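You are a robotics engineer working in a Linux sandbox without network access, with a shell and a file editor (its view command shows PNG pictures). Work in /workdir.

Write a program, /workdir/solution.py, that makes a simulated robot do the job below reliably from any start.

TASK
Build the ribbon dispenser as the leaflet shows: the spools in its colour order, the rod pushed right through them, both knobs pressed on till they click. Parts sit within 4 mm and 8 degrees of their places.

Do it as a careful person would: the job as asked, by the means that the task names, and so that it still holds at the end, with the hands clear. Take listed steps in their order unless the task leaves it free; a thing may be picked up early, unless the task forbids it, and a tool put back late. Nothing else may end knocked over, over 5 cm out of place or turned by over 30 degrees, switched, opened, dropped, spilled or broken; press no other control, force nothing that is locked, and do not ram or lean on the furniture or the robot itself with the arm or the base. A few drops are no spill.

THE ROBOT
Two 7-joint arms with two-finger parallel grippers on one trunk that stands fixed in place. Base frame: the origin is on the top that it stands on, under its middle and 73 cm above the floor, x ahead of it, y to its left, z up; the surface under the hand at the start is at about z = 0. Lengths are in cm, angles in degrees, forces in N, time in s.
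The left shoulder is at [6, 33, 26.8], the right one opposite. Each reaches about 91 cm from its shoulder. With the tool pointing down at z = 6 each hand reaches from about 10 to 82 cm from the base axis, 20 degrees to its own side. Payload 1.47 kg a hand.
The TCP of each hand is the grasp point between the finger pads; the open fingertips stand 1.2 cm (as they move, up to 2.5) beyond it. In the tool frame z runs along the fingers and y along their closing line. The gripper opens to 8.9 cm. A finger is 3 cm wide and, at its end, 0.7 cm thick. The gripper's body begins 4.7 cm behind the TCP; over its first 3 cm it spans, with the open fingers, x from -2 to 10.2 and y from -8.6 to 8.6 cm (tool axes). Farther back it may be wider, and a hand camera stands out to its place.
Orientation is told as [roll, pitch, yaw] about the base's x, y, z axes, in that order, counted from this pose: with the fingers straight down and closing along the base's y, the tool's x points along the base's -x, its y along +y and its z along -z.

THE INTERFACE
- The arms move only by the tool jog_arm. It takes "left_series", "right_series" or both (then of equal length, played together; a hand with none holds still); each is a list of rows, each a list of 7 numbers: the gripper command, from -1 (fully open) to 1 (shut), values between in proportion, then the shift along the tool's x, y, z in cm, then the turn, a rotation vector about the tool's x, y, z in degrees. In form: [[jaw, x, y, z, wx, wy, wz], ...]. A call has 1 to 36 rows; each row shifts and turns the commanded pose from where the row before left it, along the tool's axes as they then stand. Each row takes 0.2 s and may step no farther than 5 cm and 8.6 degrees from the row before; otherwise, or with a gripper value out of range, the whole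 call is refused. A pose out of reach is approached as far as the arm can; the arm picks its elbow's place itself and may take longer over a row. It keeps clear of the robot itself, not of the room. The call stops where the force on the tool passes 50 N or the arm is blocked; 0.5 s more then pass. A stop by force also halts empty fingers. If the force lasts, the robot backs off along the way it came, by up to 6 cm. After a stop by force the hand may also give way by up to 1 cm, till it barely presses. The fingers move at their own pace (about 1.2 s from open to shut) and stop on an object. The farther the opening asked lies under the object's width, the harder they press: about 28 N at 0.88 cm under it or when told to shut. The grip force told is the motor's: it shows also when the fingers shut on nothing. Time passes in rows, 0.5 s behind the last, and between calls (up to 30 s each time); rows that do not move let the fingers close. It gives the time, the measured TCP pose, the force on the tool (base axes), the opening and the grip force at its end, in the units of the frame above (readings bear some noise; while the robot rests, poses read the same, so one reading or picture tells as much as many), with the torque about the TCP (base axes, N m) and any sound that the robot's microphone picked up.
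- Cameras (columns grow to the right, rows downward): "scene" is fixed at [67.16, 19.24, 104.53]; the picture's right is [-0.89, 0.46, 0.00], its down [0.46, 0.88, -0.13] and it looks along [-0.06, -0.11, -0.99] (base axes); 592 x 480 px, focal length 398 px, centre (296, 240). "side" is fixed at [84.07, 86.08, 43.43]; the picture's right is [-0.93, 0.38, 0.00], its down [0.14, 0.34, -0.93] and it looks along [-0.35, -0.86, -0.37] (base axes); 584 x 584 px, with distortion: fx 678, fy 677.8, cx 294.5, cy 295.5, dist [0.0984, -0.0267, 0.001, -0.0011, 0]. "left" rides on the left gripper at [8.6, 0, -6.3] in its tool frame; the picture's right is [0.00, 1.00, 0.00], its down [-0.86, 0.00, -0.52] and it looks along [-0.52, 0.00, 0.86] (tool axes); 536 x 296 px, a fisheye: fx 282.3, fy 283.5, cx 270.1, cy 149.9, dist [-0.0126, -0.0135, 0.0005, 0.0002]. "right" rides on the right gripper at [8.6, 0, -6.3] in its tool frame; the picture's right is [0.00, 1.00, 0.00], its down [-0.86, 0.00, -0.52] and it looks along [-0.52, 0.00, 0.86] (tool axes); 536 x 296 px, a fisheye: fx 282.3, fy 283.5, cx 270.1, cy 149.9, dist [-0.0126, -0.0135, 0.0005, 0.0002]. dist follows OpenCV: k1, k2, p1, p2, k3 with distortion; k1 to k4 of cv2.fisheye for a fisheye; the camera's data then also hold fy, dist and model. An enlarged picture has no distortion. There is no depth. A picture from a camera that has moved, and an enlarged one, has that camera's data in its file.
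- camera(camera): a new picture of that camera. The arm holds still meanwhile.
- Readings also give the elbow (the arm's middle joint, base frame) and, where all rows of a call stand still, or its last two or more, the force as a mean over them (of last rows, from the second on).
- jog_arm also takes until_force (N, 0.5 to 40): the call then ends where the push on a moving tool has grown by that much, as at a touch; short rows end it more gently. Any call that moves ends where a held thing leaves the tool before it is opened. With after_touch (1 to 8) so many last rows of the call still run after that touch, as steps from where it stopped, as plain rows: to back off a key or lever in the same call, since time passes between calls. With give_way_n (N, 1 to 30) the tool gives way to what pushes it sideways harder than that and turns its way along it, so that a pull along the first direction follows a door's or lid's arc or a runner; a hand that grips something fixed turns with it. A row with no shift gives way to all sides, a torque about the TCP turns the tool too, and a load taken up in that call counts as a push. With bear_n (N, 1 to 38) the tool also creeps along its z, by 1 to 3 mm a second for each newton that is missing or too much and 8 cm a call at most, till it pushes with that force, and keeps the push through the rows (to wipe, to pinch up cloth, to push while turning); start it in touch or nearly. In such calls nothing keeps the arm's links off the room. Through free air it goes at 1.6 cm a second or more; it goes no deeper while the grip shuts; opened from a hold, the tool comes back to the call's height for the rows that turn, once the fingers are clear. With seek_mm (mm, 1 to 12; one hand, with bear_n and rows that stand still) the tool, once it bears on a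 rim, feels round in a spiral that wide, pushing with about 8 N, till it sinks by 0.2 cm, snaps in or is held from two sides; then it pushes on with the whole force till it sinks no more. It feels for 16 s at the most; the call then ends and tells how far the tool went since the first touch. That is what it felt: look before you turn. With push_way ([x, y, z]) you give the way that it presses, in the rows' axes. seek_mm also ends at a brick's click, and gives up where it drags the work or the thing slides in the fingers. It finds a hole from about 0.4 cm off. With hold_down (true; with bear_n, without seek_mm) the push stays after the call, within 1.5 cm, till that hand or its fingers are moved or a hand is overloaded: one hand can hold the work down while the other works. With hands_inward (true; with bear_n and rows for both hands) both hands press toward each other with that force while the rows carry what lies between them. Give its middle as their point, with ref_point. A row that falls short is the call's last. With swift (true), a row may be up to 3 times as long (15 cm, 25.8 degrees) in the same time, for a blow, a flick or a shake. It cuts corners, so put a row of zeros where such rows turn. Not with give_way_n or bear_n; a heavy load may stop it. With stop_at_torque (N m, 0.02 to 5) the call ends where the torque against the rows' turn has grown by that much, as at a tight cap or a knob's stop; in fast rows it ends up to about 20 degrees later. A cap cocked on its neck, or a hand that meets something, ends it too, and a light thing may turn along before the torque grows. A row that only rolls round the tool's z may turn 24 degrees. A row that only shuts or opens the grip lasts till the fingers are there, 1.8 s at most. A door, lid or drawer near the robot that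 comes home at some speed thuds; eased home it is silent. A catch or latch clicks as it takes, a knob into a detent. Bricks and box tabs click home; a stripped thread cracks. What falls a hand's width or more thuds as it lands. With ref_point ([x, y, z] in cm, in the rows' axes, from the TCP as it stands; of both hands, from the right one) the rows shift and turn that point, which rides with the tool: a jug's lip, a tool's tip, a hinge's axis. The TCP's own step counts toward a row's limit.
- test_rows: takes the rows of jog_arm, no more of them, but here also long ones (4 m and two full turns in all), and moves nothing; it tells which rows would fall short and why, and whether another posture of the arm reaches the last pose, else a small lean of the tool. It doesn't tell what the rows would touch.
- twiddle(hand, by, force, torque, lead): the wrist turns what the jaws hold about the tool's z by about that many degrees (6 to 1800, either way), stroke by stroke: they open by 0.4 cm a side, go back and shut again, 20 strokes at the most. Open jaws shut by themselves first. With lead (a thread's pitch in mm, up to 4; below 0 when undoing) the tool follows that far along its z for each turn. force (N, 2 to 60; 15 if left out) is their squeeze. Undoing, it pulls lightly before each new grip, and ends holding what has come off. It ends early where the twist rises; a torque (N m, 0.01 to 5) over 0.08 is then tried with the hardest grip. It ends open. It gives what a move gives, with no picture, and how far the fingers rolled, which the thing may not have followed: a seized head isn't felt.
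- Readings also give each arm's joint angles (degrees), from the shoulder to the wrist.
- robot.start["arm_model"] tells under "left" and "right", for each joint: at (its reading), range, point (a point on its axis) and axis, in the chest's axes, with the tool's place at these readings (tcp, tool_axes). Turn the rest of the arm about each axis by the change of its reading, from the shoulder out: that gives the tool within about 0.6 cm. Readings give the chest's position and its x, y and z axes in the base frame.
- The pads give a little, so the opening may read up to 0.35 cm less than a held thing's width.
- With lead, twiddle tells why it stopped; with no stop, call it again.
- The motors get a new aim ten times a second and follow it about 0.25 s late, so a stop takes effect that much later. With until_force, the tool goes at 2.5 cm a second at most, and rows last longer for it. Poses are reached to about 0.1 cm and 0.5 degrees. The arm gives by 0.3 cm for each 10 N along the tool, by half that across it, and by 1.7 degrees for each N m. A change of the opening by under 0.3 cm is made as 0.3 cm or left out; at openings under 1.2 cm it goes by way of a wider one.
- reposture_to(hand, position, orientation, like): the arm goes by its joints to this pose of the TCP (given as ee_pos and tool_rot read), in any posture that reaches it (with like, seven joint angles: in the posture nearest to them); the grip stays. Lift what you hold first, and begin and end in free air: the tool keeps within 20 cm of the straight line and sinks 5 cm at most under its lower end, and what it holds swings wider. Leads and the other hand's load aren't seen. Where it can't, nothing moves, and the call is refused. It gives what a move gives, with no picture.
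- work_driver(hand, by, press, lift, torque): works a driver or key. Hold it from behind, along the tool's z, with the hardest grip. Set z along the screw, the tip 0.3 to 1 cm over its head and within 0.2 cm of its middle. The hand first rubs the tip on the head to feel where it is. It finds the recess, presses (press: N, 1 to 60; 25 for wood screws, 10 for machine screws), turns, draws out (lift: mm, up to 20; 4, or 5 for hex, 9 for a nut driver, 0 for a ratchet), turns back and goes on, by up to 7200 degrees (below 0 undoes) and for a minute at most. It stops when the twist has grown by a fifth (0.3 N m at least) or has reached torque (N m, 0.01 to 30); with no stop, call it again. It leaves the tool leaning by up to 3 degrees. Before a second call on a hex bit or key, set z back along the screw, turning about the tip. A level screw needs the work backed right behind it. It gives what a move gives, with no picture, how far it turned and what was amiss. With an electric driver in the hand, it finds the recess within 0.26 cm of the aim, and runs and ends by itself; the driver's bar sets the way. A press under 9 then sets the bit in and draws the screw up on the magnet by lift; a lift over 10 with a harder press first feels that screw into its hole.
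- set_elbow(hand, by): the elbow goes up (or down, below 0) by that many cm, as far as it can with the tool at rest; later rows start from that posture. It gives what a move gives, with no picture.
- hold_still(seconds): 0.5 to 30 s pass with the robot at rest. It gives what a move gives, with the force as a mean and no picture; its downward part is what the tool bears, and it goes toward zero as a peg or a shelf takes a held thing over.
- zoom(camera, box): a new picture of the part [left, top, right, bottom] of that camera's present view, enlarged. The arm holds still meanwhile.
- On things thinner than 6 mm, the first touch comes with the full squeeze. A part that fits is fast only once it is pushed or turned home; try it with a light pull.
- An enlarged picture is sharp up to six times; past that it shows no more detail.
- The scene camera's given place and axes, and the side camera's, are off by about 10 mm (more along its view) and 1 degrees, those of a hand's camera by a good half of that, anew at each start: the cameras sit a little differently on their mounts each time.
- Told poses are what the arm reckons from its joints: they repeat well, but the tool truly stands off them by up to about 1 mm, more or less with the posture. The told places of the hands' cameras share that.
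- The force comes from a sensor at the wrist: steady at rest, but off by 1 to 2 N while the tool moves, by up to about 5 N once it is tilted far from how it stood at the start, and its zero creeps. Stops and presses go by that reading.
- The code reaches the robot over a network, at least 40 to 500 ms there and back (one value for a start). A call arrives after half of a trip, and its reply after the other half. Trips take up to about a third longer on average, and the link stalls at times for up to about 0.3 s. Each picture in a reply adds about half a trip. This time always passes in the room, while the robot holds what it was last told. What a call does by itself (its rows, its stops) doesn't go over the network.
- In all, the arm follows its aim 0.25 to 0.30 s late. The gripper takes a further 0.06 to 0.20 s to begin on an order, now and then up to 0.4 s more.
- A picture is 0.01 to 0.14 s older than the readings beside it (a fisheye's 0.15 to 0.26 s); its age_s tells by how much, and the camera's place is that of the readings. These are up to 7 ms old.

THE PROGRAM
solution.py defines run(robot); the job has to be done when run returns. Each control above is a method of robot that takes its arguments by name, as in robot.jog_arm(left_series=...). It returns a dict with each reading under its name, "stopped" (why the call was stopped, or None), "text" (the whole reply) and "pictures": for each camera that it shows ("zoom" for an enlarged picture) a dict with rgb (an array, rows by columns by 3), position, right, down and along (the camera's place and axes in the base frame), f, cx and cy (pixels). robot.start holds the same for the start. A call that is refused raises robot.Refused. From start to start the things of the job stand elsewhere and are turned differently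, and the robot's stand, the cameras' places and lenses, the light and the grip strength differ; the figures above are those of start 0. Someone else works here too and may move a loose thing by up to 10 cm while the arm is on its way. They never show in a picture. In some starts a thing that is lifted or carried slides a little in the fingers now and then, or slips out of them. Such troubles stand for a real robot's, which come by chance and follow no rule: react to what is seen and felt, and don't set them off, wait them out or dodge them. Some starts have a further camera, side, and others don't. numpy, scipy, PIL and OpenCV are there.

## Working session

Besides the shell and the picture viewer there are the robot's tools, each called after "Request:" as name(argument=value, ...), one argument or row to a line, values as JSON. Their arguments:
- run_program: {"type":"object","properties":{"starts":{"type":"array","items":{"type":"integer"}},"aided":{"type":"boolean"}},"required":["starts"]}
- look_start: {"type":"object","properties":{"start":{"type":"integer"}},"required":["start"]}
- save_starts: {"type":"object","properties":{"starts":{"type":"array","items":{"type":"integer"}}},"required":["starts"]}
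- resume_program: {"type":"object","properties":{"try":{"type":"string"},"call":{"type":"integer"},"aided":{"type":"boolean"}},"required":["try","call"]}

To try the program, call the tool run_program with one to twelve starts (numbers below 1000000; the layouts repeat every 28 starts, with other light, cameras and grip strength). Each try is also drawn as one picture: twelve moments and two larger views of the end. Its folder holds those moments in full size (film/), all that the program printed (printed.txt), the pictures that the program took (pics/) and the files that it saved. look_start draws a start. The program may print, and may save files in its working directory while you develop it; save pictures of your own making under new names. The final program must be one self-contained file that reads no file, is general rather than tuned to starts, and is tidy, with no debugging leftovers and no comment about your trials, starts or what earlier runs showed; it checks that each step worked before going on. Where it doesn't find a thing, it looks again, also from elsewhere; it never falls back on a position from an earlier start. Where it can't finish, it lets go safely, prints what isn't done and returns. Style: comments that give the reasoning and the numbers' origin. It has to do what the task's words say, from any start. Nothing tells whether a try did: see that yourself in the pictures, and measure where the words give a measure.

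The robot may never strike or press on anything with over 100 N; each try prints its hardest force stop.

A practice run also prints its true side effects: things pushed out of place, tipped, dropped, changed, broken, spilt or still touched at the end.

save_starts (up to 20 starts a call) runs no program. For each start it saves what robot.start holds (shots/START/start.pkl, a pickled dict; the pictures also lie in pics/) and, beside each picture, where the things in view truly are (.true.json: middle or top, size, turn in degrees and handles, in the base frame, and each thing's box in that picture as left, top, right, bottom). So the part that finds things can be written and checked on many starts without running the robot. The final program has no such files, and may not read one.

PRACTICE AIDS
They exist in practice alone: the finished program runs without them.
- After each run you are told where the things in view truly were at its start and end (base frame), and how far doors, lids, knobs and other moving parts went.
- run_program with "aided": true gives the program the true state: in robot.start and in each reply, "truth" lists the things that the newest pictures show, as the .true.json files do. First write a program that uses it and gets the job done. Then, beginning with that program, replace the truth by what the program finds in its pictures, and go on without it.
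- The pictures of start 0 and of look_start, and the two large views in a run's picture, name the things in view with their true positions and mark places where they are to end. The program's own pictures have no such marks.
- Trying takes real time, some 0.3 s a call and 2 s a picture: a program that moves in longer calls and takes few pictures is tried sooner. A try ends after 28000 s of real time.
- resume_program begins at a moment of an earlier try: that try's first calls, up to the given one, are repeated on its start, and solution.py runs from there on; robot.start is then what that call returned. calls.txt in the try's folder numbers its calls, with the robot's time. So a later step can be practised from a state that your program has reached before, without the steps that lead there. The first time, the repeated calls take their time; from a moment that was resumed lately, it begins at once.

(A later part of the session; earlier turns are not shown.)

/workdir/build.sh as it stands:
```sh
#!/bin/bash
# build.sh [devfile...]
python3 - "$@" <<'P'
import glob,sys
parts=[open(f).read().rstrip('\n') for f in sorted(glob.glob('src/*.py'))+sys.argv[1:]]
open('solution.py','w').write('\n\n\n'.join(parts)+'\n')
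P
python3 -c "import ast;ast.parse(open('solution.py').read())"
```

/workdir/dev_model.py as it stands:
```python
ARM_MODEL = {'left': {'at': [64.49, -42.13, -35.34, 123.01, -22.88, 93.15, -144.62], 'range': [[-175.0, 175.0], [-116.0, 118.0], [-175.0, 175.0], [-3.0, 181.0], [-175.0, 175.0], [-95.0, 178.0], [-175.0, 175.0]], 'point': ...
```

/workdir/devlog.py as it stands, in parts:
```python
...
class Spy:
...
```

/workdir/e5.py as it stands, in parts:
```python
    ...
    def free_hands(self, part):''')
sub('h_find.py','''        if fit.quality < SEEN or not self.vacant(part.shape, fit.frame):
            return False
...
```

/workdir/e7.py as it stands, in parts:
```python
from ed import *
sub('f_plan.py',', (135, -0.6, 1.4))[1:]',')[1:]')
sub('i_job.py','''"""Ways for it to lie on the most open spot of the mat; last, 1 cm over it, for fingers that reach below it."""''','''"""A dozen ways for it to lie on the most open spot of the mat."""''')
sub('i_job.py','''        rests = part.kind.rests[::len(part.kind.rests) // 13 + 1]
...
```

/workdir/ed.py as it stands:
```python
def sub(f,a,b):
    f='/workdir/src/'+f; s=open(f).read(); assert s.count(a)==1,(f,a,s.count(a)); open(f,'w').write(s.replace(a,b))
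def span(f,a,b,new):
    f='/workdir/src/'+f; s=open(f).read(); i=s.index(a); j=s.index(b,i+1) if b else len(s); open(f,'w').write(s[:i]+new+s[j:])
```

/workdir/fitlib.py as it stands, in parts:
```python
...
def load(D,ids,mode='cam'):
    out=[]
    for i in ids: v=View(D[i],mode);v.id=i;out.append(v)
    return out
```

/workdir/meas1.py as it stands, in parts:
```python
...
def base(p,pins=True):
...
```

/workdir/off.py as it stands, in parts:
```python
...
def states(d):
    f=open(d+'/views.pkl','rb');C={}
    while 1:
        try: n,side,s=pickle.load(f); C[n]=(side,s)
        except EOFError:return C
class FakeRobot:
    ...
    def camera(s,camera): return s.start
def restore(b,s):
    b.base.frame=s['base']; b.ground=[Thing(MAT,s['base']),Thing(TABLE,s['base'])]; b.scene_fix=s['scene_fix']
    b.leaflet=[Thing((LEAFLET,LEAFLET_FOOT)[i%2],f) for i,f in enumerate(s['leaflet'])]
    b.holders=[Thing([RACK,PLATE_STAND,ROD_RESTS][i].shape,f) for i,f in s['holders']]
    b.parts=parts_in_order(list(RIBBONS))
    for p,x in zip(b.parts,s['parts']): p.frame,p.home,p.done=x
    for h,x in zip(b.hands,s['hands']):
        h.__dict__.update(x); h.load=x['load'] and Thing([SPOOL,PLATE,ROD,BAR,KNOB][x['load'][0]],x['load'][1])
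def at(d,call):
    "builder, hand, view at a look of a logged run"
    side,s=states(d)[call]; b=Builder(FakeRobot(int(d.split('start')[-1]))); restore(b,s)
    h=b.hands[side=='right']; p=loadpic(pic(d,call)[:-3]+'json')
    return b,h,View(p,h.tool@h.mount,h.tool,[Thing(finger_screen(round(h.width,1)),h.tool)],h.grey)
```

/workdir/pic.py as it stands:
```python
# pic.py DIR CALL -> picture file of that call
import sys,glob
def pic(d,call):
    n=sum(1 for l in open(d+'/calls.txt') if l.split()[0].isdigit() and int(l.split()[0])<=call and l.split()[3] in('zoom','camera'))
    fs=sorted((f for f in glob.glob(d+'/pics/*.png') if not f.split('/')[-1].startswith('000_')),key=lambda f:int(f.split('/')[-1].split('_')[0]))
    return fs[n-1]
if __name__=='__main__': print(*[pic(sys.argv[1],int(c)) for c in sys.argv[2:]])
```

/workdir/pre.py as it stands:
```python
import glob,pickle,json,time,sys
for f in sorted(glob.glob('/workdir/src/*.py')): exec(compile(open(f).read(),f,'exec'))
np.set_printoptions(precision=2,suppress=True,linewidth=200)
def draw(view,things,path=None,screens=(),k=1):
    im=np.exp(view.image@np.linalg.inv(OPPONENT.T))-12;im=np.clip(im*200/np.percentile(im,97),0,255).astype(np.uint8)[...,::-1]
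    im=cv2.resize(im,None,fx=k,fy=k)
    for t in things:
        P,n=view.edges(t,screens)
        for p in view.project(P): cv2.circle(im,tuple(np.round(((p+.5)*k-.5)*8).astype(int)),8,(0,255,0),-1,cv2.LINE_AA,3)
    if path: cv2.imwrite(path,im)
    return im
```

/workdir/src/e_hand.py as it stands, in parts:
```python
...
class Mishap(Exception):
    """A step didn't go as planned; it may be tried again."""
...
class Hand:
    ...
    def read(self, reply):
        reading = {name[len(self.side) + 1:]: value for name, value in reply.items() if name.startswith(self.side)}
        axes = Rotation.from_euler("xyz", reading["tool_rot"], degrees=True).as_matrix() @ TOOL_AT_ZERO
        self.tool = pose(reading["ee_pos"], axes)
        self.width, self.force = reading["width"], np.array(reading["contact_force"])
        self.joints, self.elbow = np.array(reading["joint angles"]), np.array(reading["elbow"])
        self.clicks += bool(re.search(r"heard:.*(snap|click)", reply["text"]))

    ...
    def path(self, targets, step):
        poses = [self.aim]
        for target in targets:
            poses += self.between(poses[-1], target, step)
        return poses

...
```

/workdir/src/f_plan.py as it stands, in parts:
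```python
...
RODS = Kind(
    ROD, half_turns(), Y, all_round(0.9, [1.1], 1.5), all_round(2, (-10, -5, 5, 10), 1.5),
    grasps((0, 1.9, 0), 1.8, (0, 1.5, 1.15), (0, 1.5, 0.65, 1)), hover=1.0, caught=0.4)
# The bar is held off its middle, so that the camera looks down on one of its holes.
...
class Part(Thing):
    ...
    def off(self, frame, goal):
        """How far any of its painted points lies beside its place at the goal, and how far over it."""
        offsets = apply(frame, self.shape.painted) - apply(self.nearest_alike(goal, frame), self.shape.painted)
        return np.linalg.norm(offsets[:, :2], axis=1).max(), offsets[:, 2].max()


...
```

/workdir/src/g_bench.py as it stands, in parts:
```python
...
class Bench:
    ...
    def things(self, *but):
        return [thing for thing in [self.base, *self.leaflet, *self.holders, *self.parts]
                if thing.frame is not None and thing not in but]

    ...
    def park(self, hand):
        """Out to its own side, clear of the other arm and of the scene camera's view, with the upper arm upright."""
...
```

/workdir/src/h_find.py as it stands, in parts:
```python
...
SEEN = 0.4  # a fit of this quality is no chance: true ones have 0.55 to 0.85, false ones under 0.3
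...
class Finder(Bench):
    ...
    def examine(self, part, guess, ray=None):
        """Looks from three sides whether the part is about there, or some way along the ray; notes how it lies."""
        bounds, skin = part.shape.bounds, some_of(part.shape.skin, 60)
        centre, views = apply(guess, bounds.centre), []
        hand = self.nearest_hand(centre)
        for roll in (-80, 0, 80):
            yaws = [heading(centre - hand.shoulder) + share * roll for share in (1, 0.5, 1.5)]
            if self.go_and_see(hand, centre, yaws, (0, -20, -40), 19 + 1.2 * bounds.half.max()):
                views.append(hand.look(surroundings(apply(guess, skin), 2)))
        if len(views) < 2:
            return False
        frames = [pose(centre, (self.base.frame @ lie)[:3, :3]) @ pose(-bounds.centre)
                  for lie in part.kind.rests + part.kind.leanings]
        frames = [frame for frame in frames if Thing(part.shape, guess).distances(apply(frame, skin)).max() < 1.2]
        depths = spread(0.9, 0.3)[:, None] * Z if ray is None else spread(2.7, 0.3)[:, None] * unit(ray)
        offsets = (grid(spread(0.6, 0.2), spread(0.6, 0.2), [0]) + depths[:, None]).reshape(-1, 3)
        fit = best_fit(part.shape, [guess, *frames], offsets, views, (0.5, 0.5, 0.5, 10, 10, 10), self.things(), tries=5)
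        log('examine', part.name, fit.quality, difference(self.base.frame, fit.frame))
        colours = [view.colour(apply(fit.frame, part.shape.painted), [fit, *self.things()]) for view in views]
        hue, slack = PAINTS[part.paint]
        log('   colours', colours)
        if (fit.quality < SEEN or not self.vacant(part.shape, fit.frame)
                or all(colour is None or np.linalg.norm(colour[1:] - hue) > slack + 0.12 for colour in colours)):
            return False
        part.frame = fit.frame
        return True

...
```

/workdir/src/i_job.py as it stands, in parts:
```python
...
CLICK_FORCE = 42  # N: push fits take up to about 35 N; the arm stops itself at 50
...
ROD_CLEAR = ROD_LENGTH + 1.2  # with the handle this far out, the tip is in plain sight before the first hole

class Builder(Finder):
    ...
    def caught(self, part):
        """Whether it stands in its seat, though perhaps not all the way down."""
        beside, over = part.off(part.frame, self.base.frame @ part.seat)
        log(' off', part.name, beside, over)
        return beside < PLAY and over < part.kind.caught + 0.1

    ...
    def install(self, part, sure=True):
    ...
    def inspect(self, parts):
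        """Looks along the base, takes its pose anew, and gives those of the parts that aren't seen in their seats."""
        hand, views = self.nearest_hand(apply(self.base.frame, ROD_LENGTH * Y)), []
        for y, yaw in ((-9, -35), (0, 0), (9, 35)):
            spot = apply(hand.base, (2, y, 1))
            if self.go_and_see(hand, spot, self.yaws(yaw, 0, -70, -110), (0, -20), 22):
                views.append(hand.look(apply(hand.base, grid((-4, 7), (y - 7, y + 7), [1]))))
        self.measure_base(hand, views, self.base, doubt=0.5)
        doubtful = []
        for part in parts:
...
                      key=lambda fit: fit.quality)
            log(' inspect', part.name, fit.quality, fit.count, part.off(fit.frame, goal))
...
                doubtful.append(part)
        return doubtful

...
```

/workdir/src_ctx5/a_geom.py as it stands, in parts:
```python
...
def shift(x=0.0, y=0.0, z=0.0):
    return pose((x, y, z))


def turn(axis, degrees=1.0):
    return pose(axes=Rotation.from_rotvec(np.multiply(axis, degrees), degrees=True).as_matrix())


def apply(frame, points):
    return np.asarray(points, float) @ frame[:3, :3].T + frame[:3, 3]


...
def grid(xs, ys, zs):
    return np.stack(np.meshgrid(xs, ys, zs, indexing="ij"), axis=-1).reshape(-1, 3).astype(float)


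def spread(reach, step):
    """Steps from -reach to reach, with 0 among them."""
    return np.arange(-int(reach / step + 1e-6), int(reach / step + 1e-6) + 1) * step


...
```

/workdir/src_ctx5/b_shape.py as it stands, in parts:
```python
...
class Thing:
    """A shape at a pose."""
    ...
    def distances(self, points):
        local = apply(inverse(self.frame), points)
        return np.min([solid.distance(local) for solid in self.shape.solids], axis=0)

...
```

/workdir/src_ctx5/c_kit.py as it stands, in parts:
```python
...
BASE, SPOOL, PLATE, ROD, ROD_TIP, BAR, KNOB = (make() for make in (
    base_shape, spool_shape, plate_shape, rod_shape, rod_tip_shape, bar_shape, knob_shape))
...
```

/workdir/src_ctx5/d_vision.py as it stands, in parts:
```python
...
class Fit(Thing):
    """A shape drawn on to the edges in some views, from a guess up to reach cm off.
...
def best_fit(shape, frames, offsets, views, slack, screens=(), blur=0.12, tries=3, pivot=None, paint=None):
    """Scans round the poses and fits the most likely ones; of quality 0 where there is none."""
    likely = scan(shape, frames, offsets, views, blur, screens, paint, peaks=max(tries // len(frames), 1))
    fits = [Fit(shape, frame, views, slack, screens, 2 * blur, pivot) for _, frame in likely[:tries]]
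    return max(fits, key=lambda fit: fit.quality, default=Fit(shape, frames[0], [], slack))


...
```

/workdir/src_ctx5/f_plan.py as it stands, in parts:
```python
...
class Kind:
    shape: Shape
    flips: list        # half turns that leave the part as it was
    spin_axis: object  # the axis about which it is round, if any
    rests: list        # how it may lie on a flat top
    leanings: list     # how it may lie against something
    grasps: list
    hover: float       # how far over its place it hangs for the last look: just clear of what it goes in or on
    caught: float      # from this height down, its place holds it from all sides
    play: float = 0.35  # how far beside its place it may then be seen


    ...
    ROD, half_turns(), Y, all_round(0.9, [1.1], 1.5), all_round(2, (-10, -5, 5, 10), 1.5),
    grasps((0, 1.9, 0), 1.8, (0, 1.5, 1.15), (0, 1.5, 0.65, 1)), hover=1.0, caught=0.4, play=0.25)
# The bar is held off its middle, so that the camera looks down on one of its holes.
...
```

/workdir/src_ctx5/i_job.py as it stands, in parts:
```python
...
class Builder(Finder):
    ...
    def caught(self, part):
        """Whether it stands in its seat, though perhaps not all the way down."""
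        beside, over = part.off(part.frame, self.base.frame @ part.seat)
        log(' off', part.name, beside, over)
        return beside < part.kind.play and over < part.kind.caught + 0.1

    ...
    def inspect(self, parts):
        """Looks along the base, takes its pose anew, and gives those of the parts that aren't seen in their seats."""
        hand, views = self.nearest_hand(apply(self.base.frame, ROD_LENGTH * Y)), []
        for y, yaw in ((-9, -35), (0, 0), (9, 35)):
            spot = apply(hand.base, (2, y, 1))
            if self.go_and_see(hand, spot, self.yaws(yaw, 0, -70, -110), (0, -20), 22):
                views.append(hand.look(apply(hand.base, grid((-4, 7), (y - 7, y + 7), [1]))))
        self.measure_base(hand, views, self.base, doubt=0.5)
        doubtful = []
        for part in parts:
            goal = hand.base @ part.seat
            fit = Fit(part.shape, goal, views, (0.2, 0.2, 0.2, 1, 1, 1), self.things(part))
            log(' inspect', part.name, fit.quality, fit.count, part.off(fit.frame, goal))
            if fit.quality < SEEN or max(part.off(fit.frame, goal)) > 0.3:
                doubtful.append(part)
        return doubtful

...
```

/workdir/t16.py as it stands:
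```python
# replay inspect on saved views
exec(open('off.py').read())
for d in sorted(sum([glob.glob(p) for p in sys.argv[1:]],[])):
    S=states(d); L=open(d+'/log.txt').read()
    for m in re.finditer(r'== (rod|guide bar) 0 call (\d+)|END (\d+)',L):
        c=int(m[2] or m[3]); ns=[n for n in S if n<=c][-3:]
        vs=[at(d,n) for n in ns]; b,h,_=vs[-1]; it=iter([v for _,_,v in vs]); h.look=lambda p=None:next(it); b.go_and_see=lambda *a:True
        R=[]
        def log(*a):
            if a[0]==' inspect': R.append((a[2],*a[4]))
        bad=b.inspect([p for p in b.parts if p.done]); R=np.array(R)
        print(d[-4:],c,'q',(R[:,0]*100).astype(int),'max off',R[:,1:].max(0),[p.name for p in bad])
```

```bash
cd /workdir && cat > /tmp/e6.py <<'P'
import sys; sys.path.insert(0,'/workdir')
from ed import *
span('i_job.py','''            goal = hand.base @ part.seat
            fit = best_fit''','''                doubtful.append''','''            goal, slack, screens = hand.base @ part.seat, (0.2, 0.2, 0.2, 1, 1, 1), self.things(part)
            offsets = grid(spread(0.3, 0.1), spread(1.5 if part.kind is RODS else 0.3, 0.1), spread(0.3, 0.1))
            fit = max(Fit(part.shape, goal, views, slack, screens),
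                      best_fit(part.shape, [goal], offsets @ goal[:3, :3].T, views, slack, screens, blur=0.08, tries=1),
                      key=lambda fit: fit.quality)
            log(' inspect', part.name, fit.quality, fit.count, part.off(fit.frame, goal))
            if fit.quality < SEEN or max(part.off(fit.frame, goal)) > PLAY:
''')
sub('i_job.py','beside < part.kind.play and','beside < PLAY and')
sub('i_job.py','''ROD_CLEAR = ROD''','''PLAY = 0.35       # cm: as far beside its seat a part may be seen; the task allows 0.4
ROD_CLEAR = ROD''')
sub('f_plan.py','''    play: float = 0.35  # how far beside its place it may then be seen
''','')
sub('f_plan.py',', caught=0.4, play=0.25)',', caught=0.4)')
P
python3 /tmp/e6.py; (python3 t16.py runs/021_start1062 > v/a.txt & python3 t16.py runs/021_start1023 > v/b.txt; wait); cat v/a.txt v/b.txt; cat dev_res.py mkres.py; grep -n "== rod 0" runs/021*/log.txt; grep -B2 -A12 "held thing left" runs/021_start1046/log.txt | sed 's/\(\.[0-9][0-9]\)[0-9]*/\1/g; s/  */ /g' | cut -c1-150 | head -30
```

```text
1062 417 q [88 84 84 81 86 86 83 81 72 87 78 75] max off [0.25 0.02] []
1062 499 q [81 84 85 82 83 84 81 82 71 69 73 55 66] max off [0.45 0.19] ['second end plate']
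1062 620 q [83 84 85 82 86 86 82 82 73 79 74 76 78 92 91 91] max off [0.33 0.08] []
1023 401 q [88 84 85 85 86 87 84 81 74 88 77 80] max off [0.22 0.07] []
1023 454 q [86 84 84 84 87 87 84 81 74 87 72 82 88] max off [0.23 0.05] []
1023 715 q [86 84 84 83 86 86 83 80 74 87 74 82 88 94 91 90] max off [0.21 0.06] []
def run(robot):
    robot = Spy(robot)
    robot.start = dict(robot.start, arm_model={'left': {'at': [38.22, -20.25, -15.39, 122.28, -5.36, 77.25, -155.19], 'range': [[-175.0, 175.0], [-116.0, 118.0], [-175.0, 175.0], [-3.0, 181.0], [-175.0, 175.0], [-95.0, 178.0], [-175.0, 175.0]], 'point': [[6.0, 33.0, 0.0], [6.0, 33.0, 0.0], [-1.97, 39.27, 27.49], [2.63, 37.43, 29.24], [34.77, 23.3, 29.27], [34.77, 23.3, 29.27], [41.68, 20.08, 19.58]], 'axis': [[0.0, 0.0, -1.0], [0.6186, 0.7857, 0.0], [0.2719, -0.2141, -0.9382], [0.4008, 0.9115, -0.0918], [-0.8849, 0.4112, 0.219], [0.4213, 0.9069, -0.0007], [-0.0012, 0.0014, 1.0]], 'slides': [False, False, False, False, False, False, False], 'tcp': [41.7, 20.06, 4.6], 'tool_axes': [[-1.0, 0.0017, -0.0012], [0.0017, 1.0, -0.0014], [0.0012, -0.0014, -1.0]]}, 'right': {'at': [59.05, -22.51, -20.54, 115.91, -7.73, 85.32, -139.38], 'range': [[-175.0, 175.0], [-116.0, 118.0], [-175.0, 175.0], [-3.0, 181.0], [-175.0, 175.0], [-95.0, 178.0], [-175.0, 175.0]], 'point': [[6.0, -33.0, 0.0], [6.0, -33.0, 0.0], [0.23, -42.62, 27.07], [4.15, -39.67, 28.95], [31.22, -17.85, 33.82], [31.22, -17.85, 33.82], [36.99, -12.9, 24.13]], 'axis': [[0.0, 0.0, 1.0], [-0.8576, 0.5142, 0.0], [-0.1969, -0.3283, 0.9238], [-0.6365, 0.7595, 0.1343], [0.7568, 0.6486, -0.0813], [-0.6507, 0.7593, 0.0002], [0.0001, 0.0004, -1.0]], 'slides': [False, False, False, False, False, False, False], 'tcp': [37.0, -12.89, 9.15], 'tool_axes': [[-1.0, 0.0004, -0.0001], [0.0004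, 1.0, 0.0004], [0.0001, 0.0004, -1.0]]}})
    b = Builder(robot); truth = [{'name': 'dispenser end plate', 'centre': [44.0, -32.0, 4.7], 'yaw': 90.0}, {'name': 'dispenser end plate', 'centre': [44.0, -26.0, 4.7], 'yaw': 90.0}, {'name': 'red ribbon spool', 'centre': [57.2, -24.8, 4.0], 'yaw': 90.0}, {'name': 'orange ribbon spool', 'centre': [57.3, 25.0, 4.0], 'yaw': 90.0}, {'name': 'yellow ribbon spool', 'centre': [57.2, -33.2, 4.0], 'yaw': 90.0}, {'name': 'green ribbon spool', 'centre': [57.3, 16.6, 4.0], 'yaw': 90.0}, {'name': 'teal ribbon spool', 'centre': [57.2, -20.6, 4.0], 'yaw': 90.0}, {'name': 'blue ribbon spool', 'centre': [57.3, 33.4, 4.0], 'yaw': 90.0}, {'name': 'purple ribbon spool', 'centre': [57.2, -37.4, 4.0], 'yaw': 90.0}, {'name': 'pink ribbon spool', 'centre': [57.3, 29.2, 4.0], 'yaw': 90.0}, {'name': 'white ribbon spool', 'centre': [57.2, -29.0, 4.0], 'yaw': 90.0}, {'name': 'black ribbon spool', 'centre': [57.3, 20.8, 4.0], 'yaw': 90.0}, {'name': 'dispenser rod', 'centre': [53.9, -2.1, 3.1], 'yaw': 90.0}, {'name': 'ribbon guide bar', 'centre': [60.0, -2.0, 1.6], 'yaw': 90.0}, {'name': 'push-on knob', 'centre': [48.0, 20.0, 2.0], 'yaw': 90.0}, {'name': 'push-on knob', 'centre': [48.0, 27.0, 2.0], 'yaw': 90.0}]
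    for h, v, z in zip(b.hands, ([0.04,0.16,-0.61,0.6,0.52,0.65,41.08,-2.05,-0.12], [0.01,0.55,-0.3,-0.28,-0.23,-0.45,41.06,-2.01,-0.02]), (3.4, 3.34)):
        h.mount = h.told_mount @ nudge(np.array(v[:6])); h.base = shift(v[6], v[7], z) @ turn(Z, v[8])
    b.base = Thing(BASE, h.base)
    for h in b.hands: b.park(h)
    for h in b.hands:
        b.travel(h, b.viewpoint(h, apply(h.base, (4, 0, 0)), 0, -10, 30)); h.grey = mat_hue(h.look(), h.base)
    b.hands[1].mount = shift(y=0.1) @ b.hands[1].mount
    for t in truth:
        n = t['name']; f = pose(t['centre']) @ turn(Z, t['yaw'] - 90)
        if 'spool' in n: b.parts.append(Part(SPOOLS, n.split()[0], f)); b.holders.append(Thing(RACK, f))
        elif 'plate' in n: f = f @ shift(z=-.1); b.parts.append(Part(PLATES, 'plate', f)); b.holders.append(Thing(PLATE_STAND, f))
        elif 'rod' in n: f = f @ shift(y=12.65); b.parts.append(Part(RODS, 'rod', f)); b.holders.append(Thing(ROD_RESTS, f))
        elif 'bar' in n: b.parts.append(Part(BARS, 'bar', f))
        elif 'knob' in n: b.parts.append(Part(KNOBS, 'knob', f @ shift(z=-.9)))
    named = lambda n: [p for p in b.parts if p.name == n]
    jobs = [(named(c)[0], shift(0, (i - 4.5) * POCKET_PITCH, AXLE_Z)) for i, c in enumerate(COLOUR_ORDER)]
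    jobs += [(p, shift(0, s * SLOT_Y, AXLE_Z)) for p, s in zip(named('plate'), (-1, 1))]
    jobs += [(named('rod')[0], shift(0, SLOT_Y + .3, AXLE_Z)), (named('bar')[0], shift(PIN_X, 0, COLLAR + .5))]
    jobs += [(p, shift(PIN_X, s * PIN_Y, COLLAR + 1)) for p, s in zip(named('knob'), (-1, 1))]
    for part, seat in jobs[:10]: part.frame = b.base.frame @ seat
    for part, seat in jobs[10:]:
        log('==', part.name, 'call', robot.n, 't', robot.t, 'wall', time.time() - robot.t0, {k: round(v) for k, v in robot.wall.items()}, robot.pics)
        try: b.put(part, seat)
        except Mishap as e:
            log('MISHAP', e); print(part.name, e)
            if any(h.load for h in b.hands): return
    for h in b.hands: b.park(h)
# writes dev_model.py: arm model for resumed runs
import pickle,sys
s=pickle.load(open('shots/%d/start.pkl'%(int(sys.argv[1])%28),'rb'))
open('dev_model.py','w').write('ARM_MODEL = %r\n'%s['arm_model'])
runs/021_start1023/log.txt:221:== rod 0 call 401 t 697.6
runs/021_start1030/log.txt:232:== rod 0 call 405 t 687.9
runs/021_start1035/log.txt:228:== rod 0 call 397 t 642.3
runs/021_start1046/log.txt:263:== rod 0 call 528 t 827.4
runs/021_start1046/log.txt:509:== rod 0 call 1140 t 1751.6
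runs/021_start1062/log.txt:245:== rod 0 call 417 t 757.2
runs/021_start1067/log.txt:233:== rod 0 call 416 t 704.7
 at False [ 0.04 0.04 0.03 0.18 -0.02 0.03] [-0.9 0.6 0.1]
 grip 4.97 [0.1 1.7 0.9]
 #135 jog_arm stopped in row 5 (right hand): the held thing left the tool; the commanded pose is now the measured one
MISHAP the right arm fell short: stopped in row 5 (right hand): the held thing left the tool; the commanded pose is now the measured one 135
== yellow spool 1 call 137 t 230.8
 repostured right [ 26.6 38.1 -23.9 79.5 -24. 40.1 65.4] [ 9.9 36.4 -0.1 77.7 -42.4 45.9 74.1] [ 27.3 -29.29 47.29]
 repostured right [ -9.2 51.5 21.2 47.6 -19.1 63.2 6.5] [ 0.4 50.2 -0.1 47.6 0.1 62.2 -0.4] [ 31.91 -32.8 41.49]
 repostured right [-24.2 39.6 23.5 76.2 18.2 41.3 -56.3] [ -8.9 37.9 1.1 74.7 37.1 46.2 -65.5] [ 27.9 -36.31 46.7 ]
examine yellow spool 0.17 [ 16.31 -30.07 8.71 14.86 0. -0. ]
 colours [([4.62, 0.11, 0.32]), ([4.57, 0.05, 0.19]), ([4.62, 0.04, 0.07])]
leaflet 0.75 [ 38.95 -42.73 13.2 ]
 search [0.46, 0.44, 0.38, 0.31, 0.28, 0.24, 0.4, 0.15]
 repostured right [-35.4 50.6 42.3 79.1 -5.5 33.4 -45.8] [-21.5 44.3 21.7 78.6 21.3 34.9 -61.1] [ 29. -40. 44.4]
 repostured right [-21.5 44.3 21.7 78.6 21.3 34.9 -61.1] [ -7.5 42.7 1.4 76.9 41. 40.1 -71. ] [ 29.52 -35.9 44.81]
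examine yellow spool 0.37 [ 16.36 -29.53 0.68 -0.12 49.66 172.73]
 colours [([4.73, 0.1 , 1.03]), ([4.66, 0.11, 1.02]), ([4.59, 0.11, 1.08])]
```

```bash
cd /workdir && cat > flt.sh <<'P'
#!/bin/bash
# flt.sh LOG FROM TO
sed -n "/$2/,/$3/p" $1/log.txt | grep -v "hardest\|repostured\|   press\|eased\|plan\| grip\| at \| colours" | sed 's/\(\.[0-9][0-9]\)[0-9]*/\1/g; s/  */ /g' | cut -c1-140
P
chmod +x flt.sh; ./flt.sh runs/021_start1046 "== yellow spool 1" "== green"; grep "inspect second end" runs/021_start1062/log.txt | cut -c1-90; cat > t17.py <<'P'
exec(open('off.py').read())
d='runs/021_start1062';S=states(d);ims=[]
for n in [n for n in S if n<=499][-2:]:
    b,h,v=at(d,n);p=b.parts[11]; im=draw(v,[Thing(PLATE,h.base@p.seat)],screens=b.things(p)); ims.append(cv2.resize(im,(560,560)))
cv2.imwrite('v/a.jpg',np.hstack(ims))
P
python3 t17.py
```

```text
== yellow spool 1 call 137 t 230.8
examine yellow spool 0.17 [ 16.31 -30.07 8.71 14.86 0. -0. ]
leaflet 0.75 [ 38.95 -42.73 13.2 ]
 search [0.46, 0.44, 0.38, 0.31, 0.28, 0.24, 0.4, 0.15]
examine yellow spool 0.37 [ 16.36 -29.53 0.68 -0.12 49.66 172.73]
 search [0.76, 0.72, 0.27, 0.22, 0.02]
 search [0.0, 0.34, 0.37, 0.47, 0.44, 0.45, 0.46, 0.46]
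examine yellow spool 0.32 [21.37 -2.32 -2.4 12.23 12.25 89.27]
examine yellow spool 0.24 [21.58 -0.57 -2.1 11.44 11.48 89.28]
examine yellow spool 0.25 [21.56 2.71 -2.25 10.78 10.81 89.37]
examine yellow spool 0.32 [-0.03 -6.58 1.51 -0.24 0. -0.81]
examine yellow spool 0.24 [ 16.35 -31. 0.74 30.05 -0.03 0.09]
 search [0.5, 0.56, 0.27, 0.19, 0.21, 0.17, 0.22, 0.17]
examine yellow spool 0.9 [ 16.35 -29.82 0.57 -0.55 77.62 161.75]
 off yellow spool 30.58 0.39
measure yellow spool 0.9 [ 84.4 -31.35 3.87] [ 0. -0.03 0.01 -0.22 0.51 0.41]
 load 0.87 [-0.01 0.01 0. -0. -0.18 -0. ] 0.88 [-0.03 0.01 0.01 -0. -0.15 -0.01] 4.99
 base 0.8 576 [-0.02 0.07 0. ] 0.8 [-0.02 0.07 0. ]
 hover [ 0.01 0.01 0.02 -0.01 0.14 0.15]
 down True -0.0 [-0.06 0.06 0.03 -0.06 0.04 -0.11] [-0.5 0.9 0.3]
measure yellow spool 0.89 [ 55.77 -26.18 4.81] [-0.22 -0.06 0.01 0.02 0. 0.11]
 off yellow spool 0.23 0.0
== green spool 0 call 293 t 458.8
 inspect second end plate 0.75 148 ((0.032494357371352506), (0.03594901552426322))
 inspect second end plate 0.75 139 ((0.1577182003892109), (0.059508823590222804))
```

View /workdir/v/a.jpg

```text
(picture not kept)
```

```bash
cd /workdir && cat > /tmp/e7.py <<'P'
import sys; sys.path.insert(0,'/workdir')
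from ed import *
sub('h_find.py','distances(apply(frame, skin)).max() < 1.2]','distances(apply(frame, skin)).max() < 2.2]')
sub('h_find.py','self.things(), tries=5)','self.things(), tries=8)')
P
python3 /tmp/e7.py; cat > t18.py <<'P'
exec(open('off.py').read())
d='runs/021_start1046';S=states(d);ns=[n for n in S if 137<n<293];print(ns)
vs=[at(d,n) for n in ns[3:6]]; b,h,_=vs[-1]; it=iter([v for _,_,v in vs]); h.look=lambda p=None:next(it); b.go_and_see=lambda *a:True
t=time.time(); print(b.examine(b.parts[2],b.base.frame@shift(16.3,-29.3,.3)@turn(X,0),-Z),time.time()-t)
P
python3 t18.py
cat > mkres.py <<'P'
# mkres.py RUNDIR CALL: writes dev_model.py with the arm model and the builder's state, for resumed runs: b = resumed(robot)
import pickle,sys,base64
exec(open('off.py').read())
d,c=sys.argv[1],int(sys.argv[2]); S=states(d); s=S[max(n for n in S if n<=c)][1]
m=FakeRobot(int(d.split('start')[-1])).start['arm_model']
src=open('off.py').read(); src=src[src.index('def restore'):src.index('def at(')]
open('dev_model.py','w').write('import base64\nARM_MODEL = %r\nSTATE = pickle.loads(base64.b64decode(%r))\n'%(m,base64.b64encode(pickle.dumps(s)))+src+'''def resumed(robot):
    robot = Spy(robot); robot.start = dict(robot.hold_still(seconds=0.5), arm_model=ARM_MODEL); b = Builder(robot)
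    now = [(h.tool, h.width) for h in b.hands]; restore(b, STATE)
    for h, x in zip(b.hands, now): h.tool, h.width = x
    return b
''')
P
python3 mkres.py runs/021_start1035 397; cat > dev_res.py <<'P'
def run(robot):
    b = resumed(robot); rod = b.parts[12]; count = [0]; s0 = b.sight_tip
    def sight(hand, rod):
        s0(hand, rod); count[0] += 1
        if count[0] == 1: hand.load.frame = hand.load.frame @ turn(Z, 1.6)
    b.sight_tip = sight
    m0 = b.measure_load; seen = [0]
    def ml(hand):
        v = m0(hand)
        if count[0] == 2:
            seen[0] += 1
            if seen[0] == 2: raise Mishap('staged')
        return v
    b.measure_load = ml
    try: b.install(rod); print(b.inspect(b.parts[:13]))
    except Lost as e: print(e)
    for h in b.hands: b.park(h)
P
./build.sh devlog.py dev_model.py dev_res.py
```

```text
[141, 146, 151, 167, 171, 177, 183, 187, 192, 197, 201, 205, 210, 214, 218, 224, 228, 232, 237, 241, 247, 252, 257, 262, 268, 274, 285, 287]
examine yellow spool 0.9151205328611508 [ 16.36 -29.8    0.55  -0.03  77.12 162.61]
   colours [array([4.69, 0.11, 1.15]), array([4.58, 0.11, 1.07]), array([4.52, 0.12, 1.17])]
True 3.1678640842437744
```

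Request:
resume_program(
  try="021_start1035",
  call=397,
)

```text
start 1035: the program ran to its end; ended at 919 s after 151 calls; force stops 0; side effects: none; picture: runs/022_start1035/film.png
truly, at the start (base frame, cm): dispenser end plate middle [44.0, -42.0, 4.7], turned 90.0 degrees; dispenser end plate middle [44.0, -36.0, 4.7], turned 90.0 degrees; red ribbon spool middle [57.2, -34.8, 4.0], turned 90.0 degrees; orange ribbon spool middle [57.3, 15.0, 4.0], turned 90.0 degrees; yellow ribbon spool middle [57.2, -43.2, 4.0], turned 90.0 degrees; green ribbon spool middle [57.3, 6.6, 4.0], turned 90.0 degrees; teal ribbon spool middle [57.2, -30.6, 4.0], turned 90.0 degrees; blue ribbon spool middle [57.3, 23.4, 4.0], turned 90.0 degrees; purple ribbon spool middle [57.2, -47.4, 4.0], turned 90.0 degrees; pink ribbon spool middle [57.3, 19.2, 4.0], turned 90.0 degrees; white ribbon spool middle [57.2, -39.0, 4.0], turned 90.0 degrees; black ribbon spool middle [57.3, 10.8, 4.0], turned 90.0 degrees; dispenser rod middle [53.9, -12.1, 3.1], turned 90.0 degrees; ribbon guide bar middle [60.0, -12.0, 1.6], turned 90.0 degrees; push-on knob middle [48.0, 10.0, 2.0], turned 90.0 degrees; push-on knob middle [48.0, 17.0, 2.0], turned 90.0 degrees
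truly, at the end (base frame, cm): dispenser end plate middle [41.1, -24.9, 4.9], turned 90.0 degrees; dispenser end plate middle [41.1, 0.7, 4.9], turned 90.0 degrees; red ribbon spool middle [40.9, -22.7, 4.8], turned 90.0 degrees; orange ribbon spool middle [41.0, -20.4, 4.8], turned 90.0 degrees; yellow ribbon spool middle [40.9, -18.0, 4.8], turned 90.0 degrees; green ribbon spool middle [41.0, -15.7, 4.8], turned 90.0 degrees; teal ribbon spool middle [41.1, -13.3, 4.8], turned 90.0 degrees; blue ribbon spool middle [41.0, -10.8, 4.8], turned 90.0 degrees; purple ribbon spool middle [41.0, -8.6, 4.8], turned 90.0 degrees; pink ribbon spool middle [41.1, -6.2, 4.8], turned 90.0 degrees; white ribbon spool middle [40.9, -3.9, 4.8], turned 90.0 degrees; black ribbon spool middle [41.1, -1.5, 4.8], turned 90.0 degrees; dispenser rod middle [41.2, -11.7, 4.6], turned 90.0 degrees; ribbon guide bar middle [60.0, -12.0, 1.6], turned 90.0 degrees; push-on knob middle [48.0, 10.0, 2.0], turned 90.0 degrees; push-on knob middle [48.0, 17.0, 2.0], turned 90.0 degrees
rod: staged
[]
```

```bash
cd /workdir && ./flt.sh runs/022_start1035 "== rod 0" "inspect red" | grep -v " load"
```

```text
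== rod 0 call 3 t 643.5
 off rod 12.82 -1.68
measure rod 0.78 [53.91 0.71 3.13] [ 0. 0. -0. 0.01 0. 0.17]
 tip 0.78 [-0.01 -0.02 -0. ] 0.64 [-0.08 -0.02 -0.05]
 push True [[0.0, 27.7, 0.03], [0.12, -0.2, 0.09]] [-1. 1.8 -0.5]
 tip 0.74 [-0.06 -0.09 0.01] 0.56 [-0.81 -0.03 -0.02]
 push False [[0.01, 21.02, 0.04], [-0.04, -6.88, 0.01]] [-1.2 -0.2 -0.4]
 push False [[-0.05, 12.84, 0.02], [-0.08, -15.06, -0.01]] [-0.8 -0.1 -0.6]
MISHAP staged 59
 base 0.44 114 [ 0. -0. 0.] 0.83 [-0. -0.17 0. ]
 hover [-0.03 -0.01 0.03 0.1 -0.06 0.25]
 down True -0.06 [ 0. -0.04 0.07 0.2 0.34 0.15] [-1.3 -0.2 0.2]
== rod 1 call 74 t 775.9
examine rod 0.78 [12.82 12.66 -0.23 0.09 -0.2 0.01]
 off rod 12.82 -1.72
measure rod 0.75 [53.93 0.58 3.09] [ 0.03 0.1 -0. 0. -0. -0.15]
 tip 0.76 [-0.06 0.09 0.01] 0.63 [-0.08 -0.1 0.08]
 push False [[-0.0, 20.86, 0.07], [-0.13, -7.04, 0.14]] [-1.2 -0.4 -0.2]
 push False [[0.03, 12.54, -0.03], [0.14, -15.36, -0.0]] [-1.3 -0.5 -0.2]
 push False [[-0.07, 4.33, -0.11], [-0.22, -23.57, -0.03]] [-1.2 -0.1 -0.2]
 push False [[0.04, 0.81, 0.02], [0.14, -27.09, -0.1]] [-1. -0.3 -0.1]
 push True [[0.05, 0.08, 0.01], [0.19, -27.82, -0.11]] [-0.8 1.1 -0.1]
 off rod 0.14 0.1
 base 0.77 600 [-0.08 -0.04 -0.31] 0.78 [-0.1 -0.04 -0.41]
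 inspect red spool 0.86 271 ((0.19), (-0.04))
```

```bash
cd /workdir && ./build.sh devlog.py
```

```text
(no output)
```

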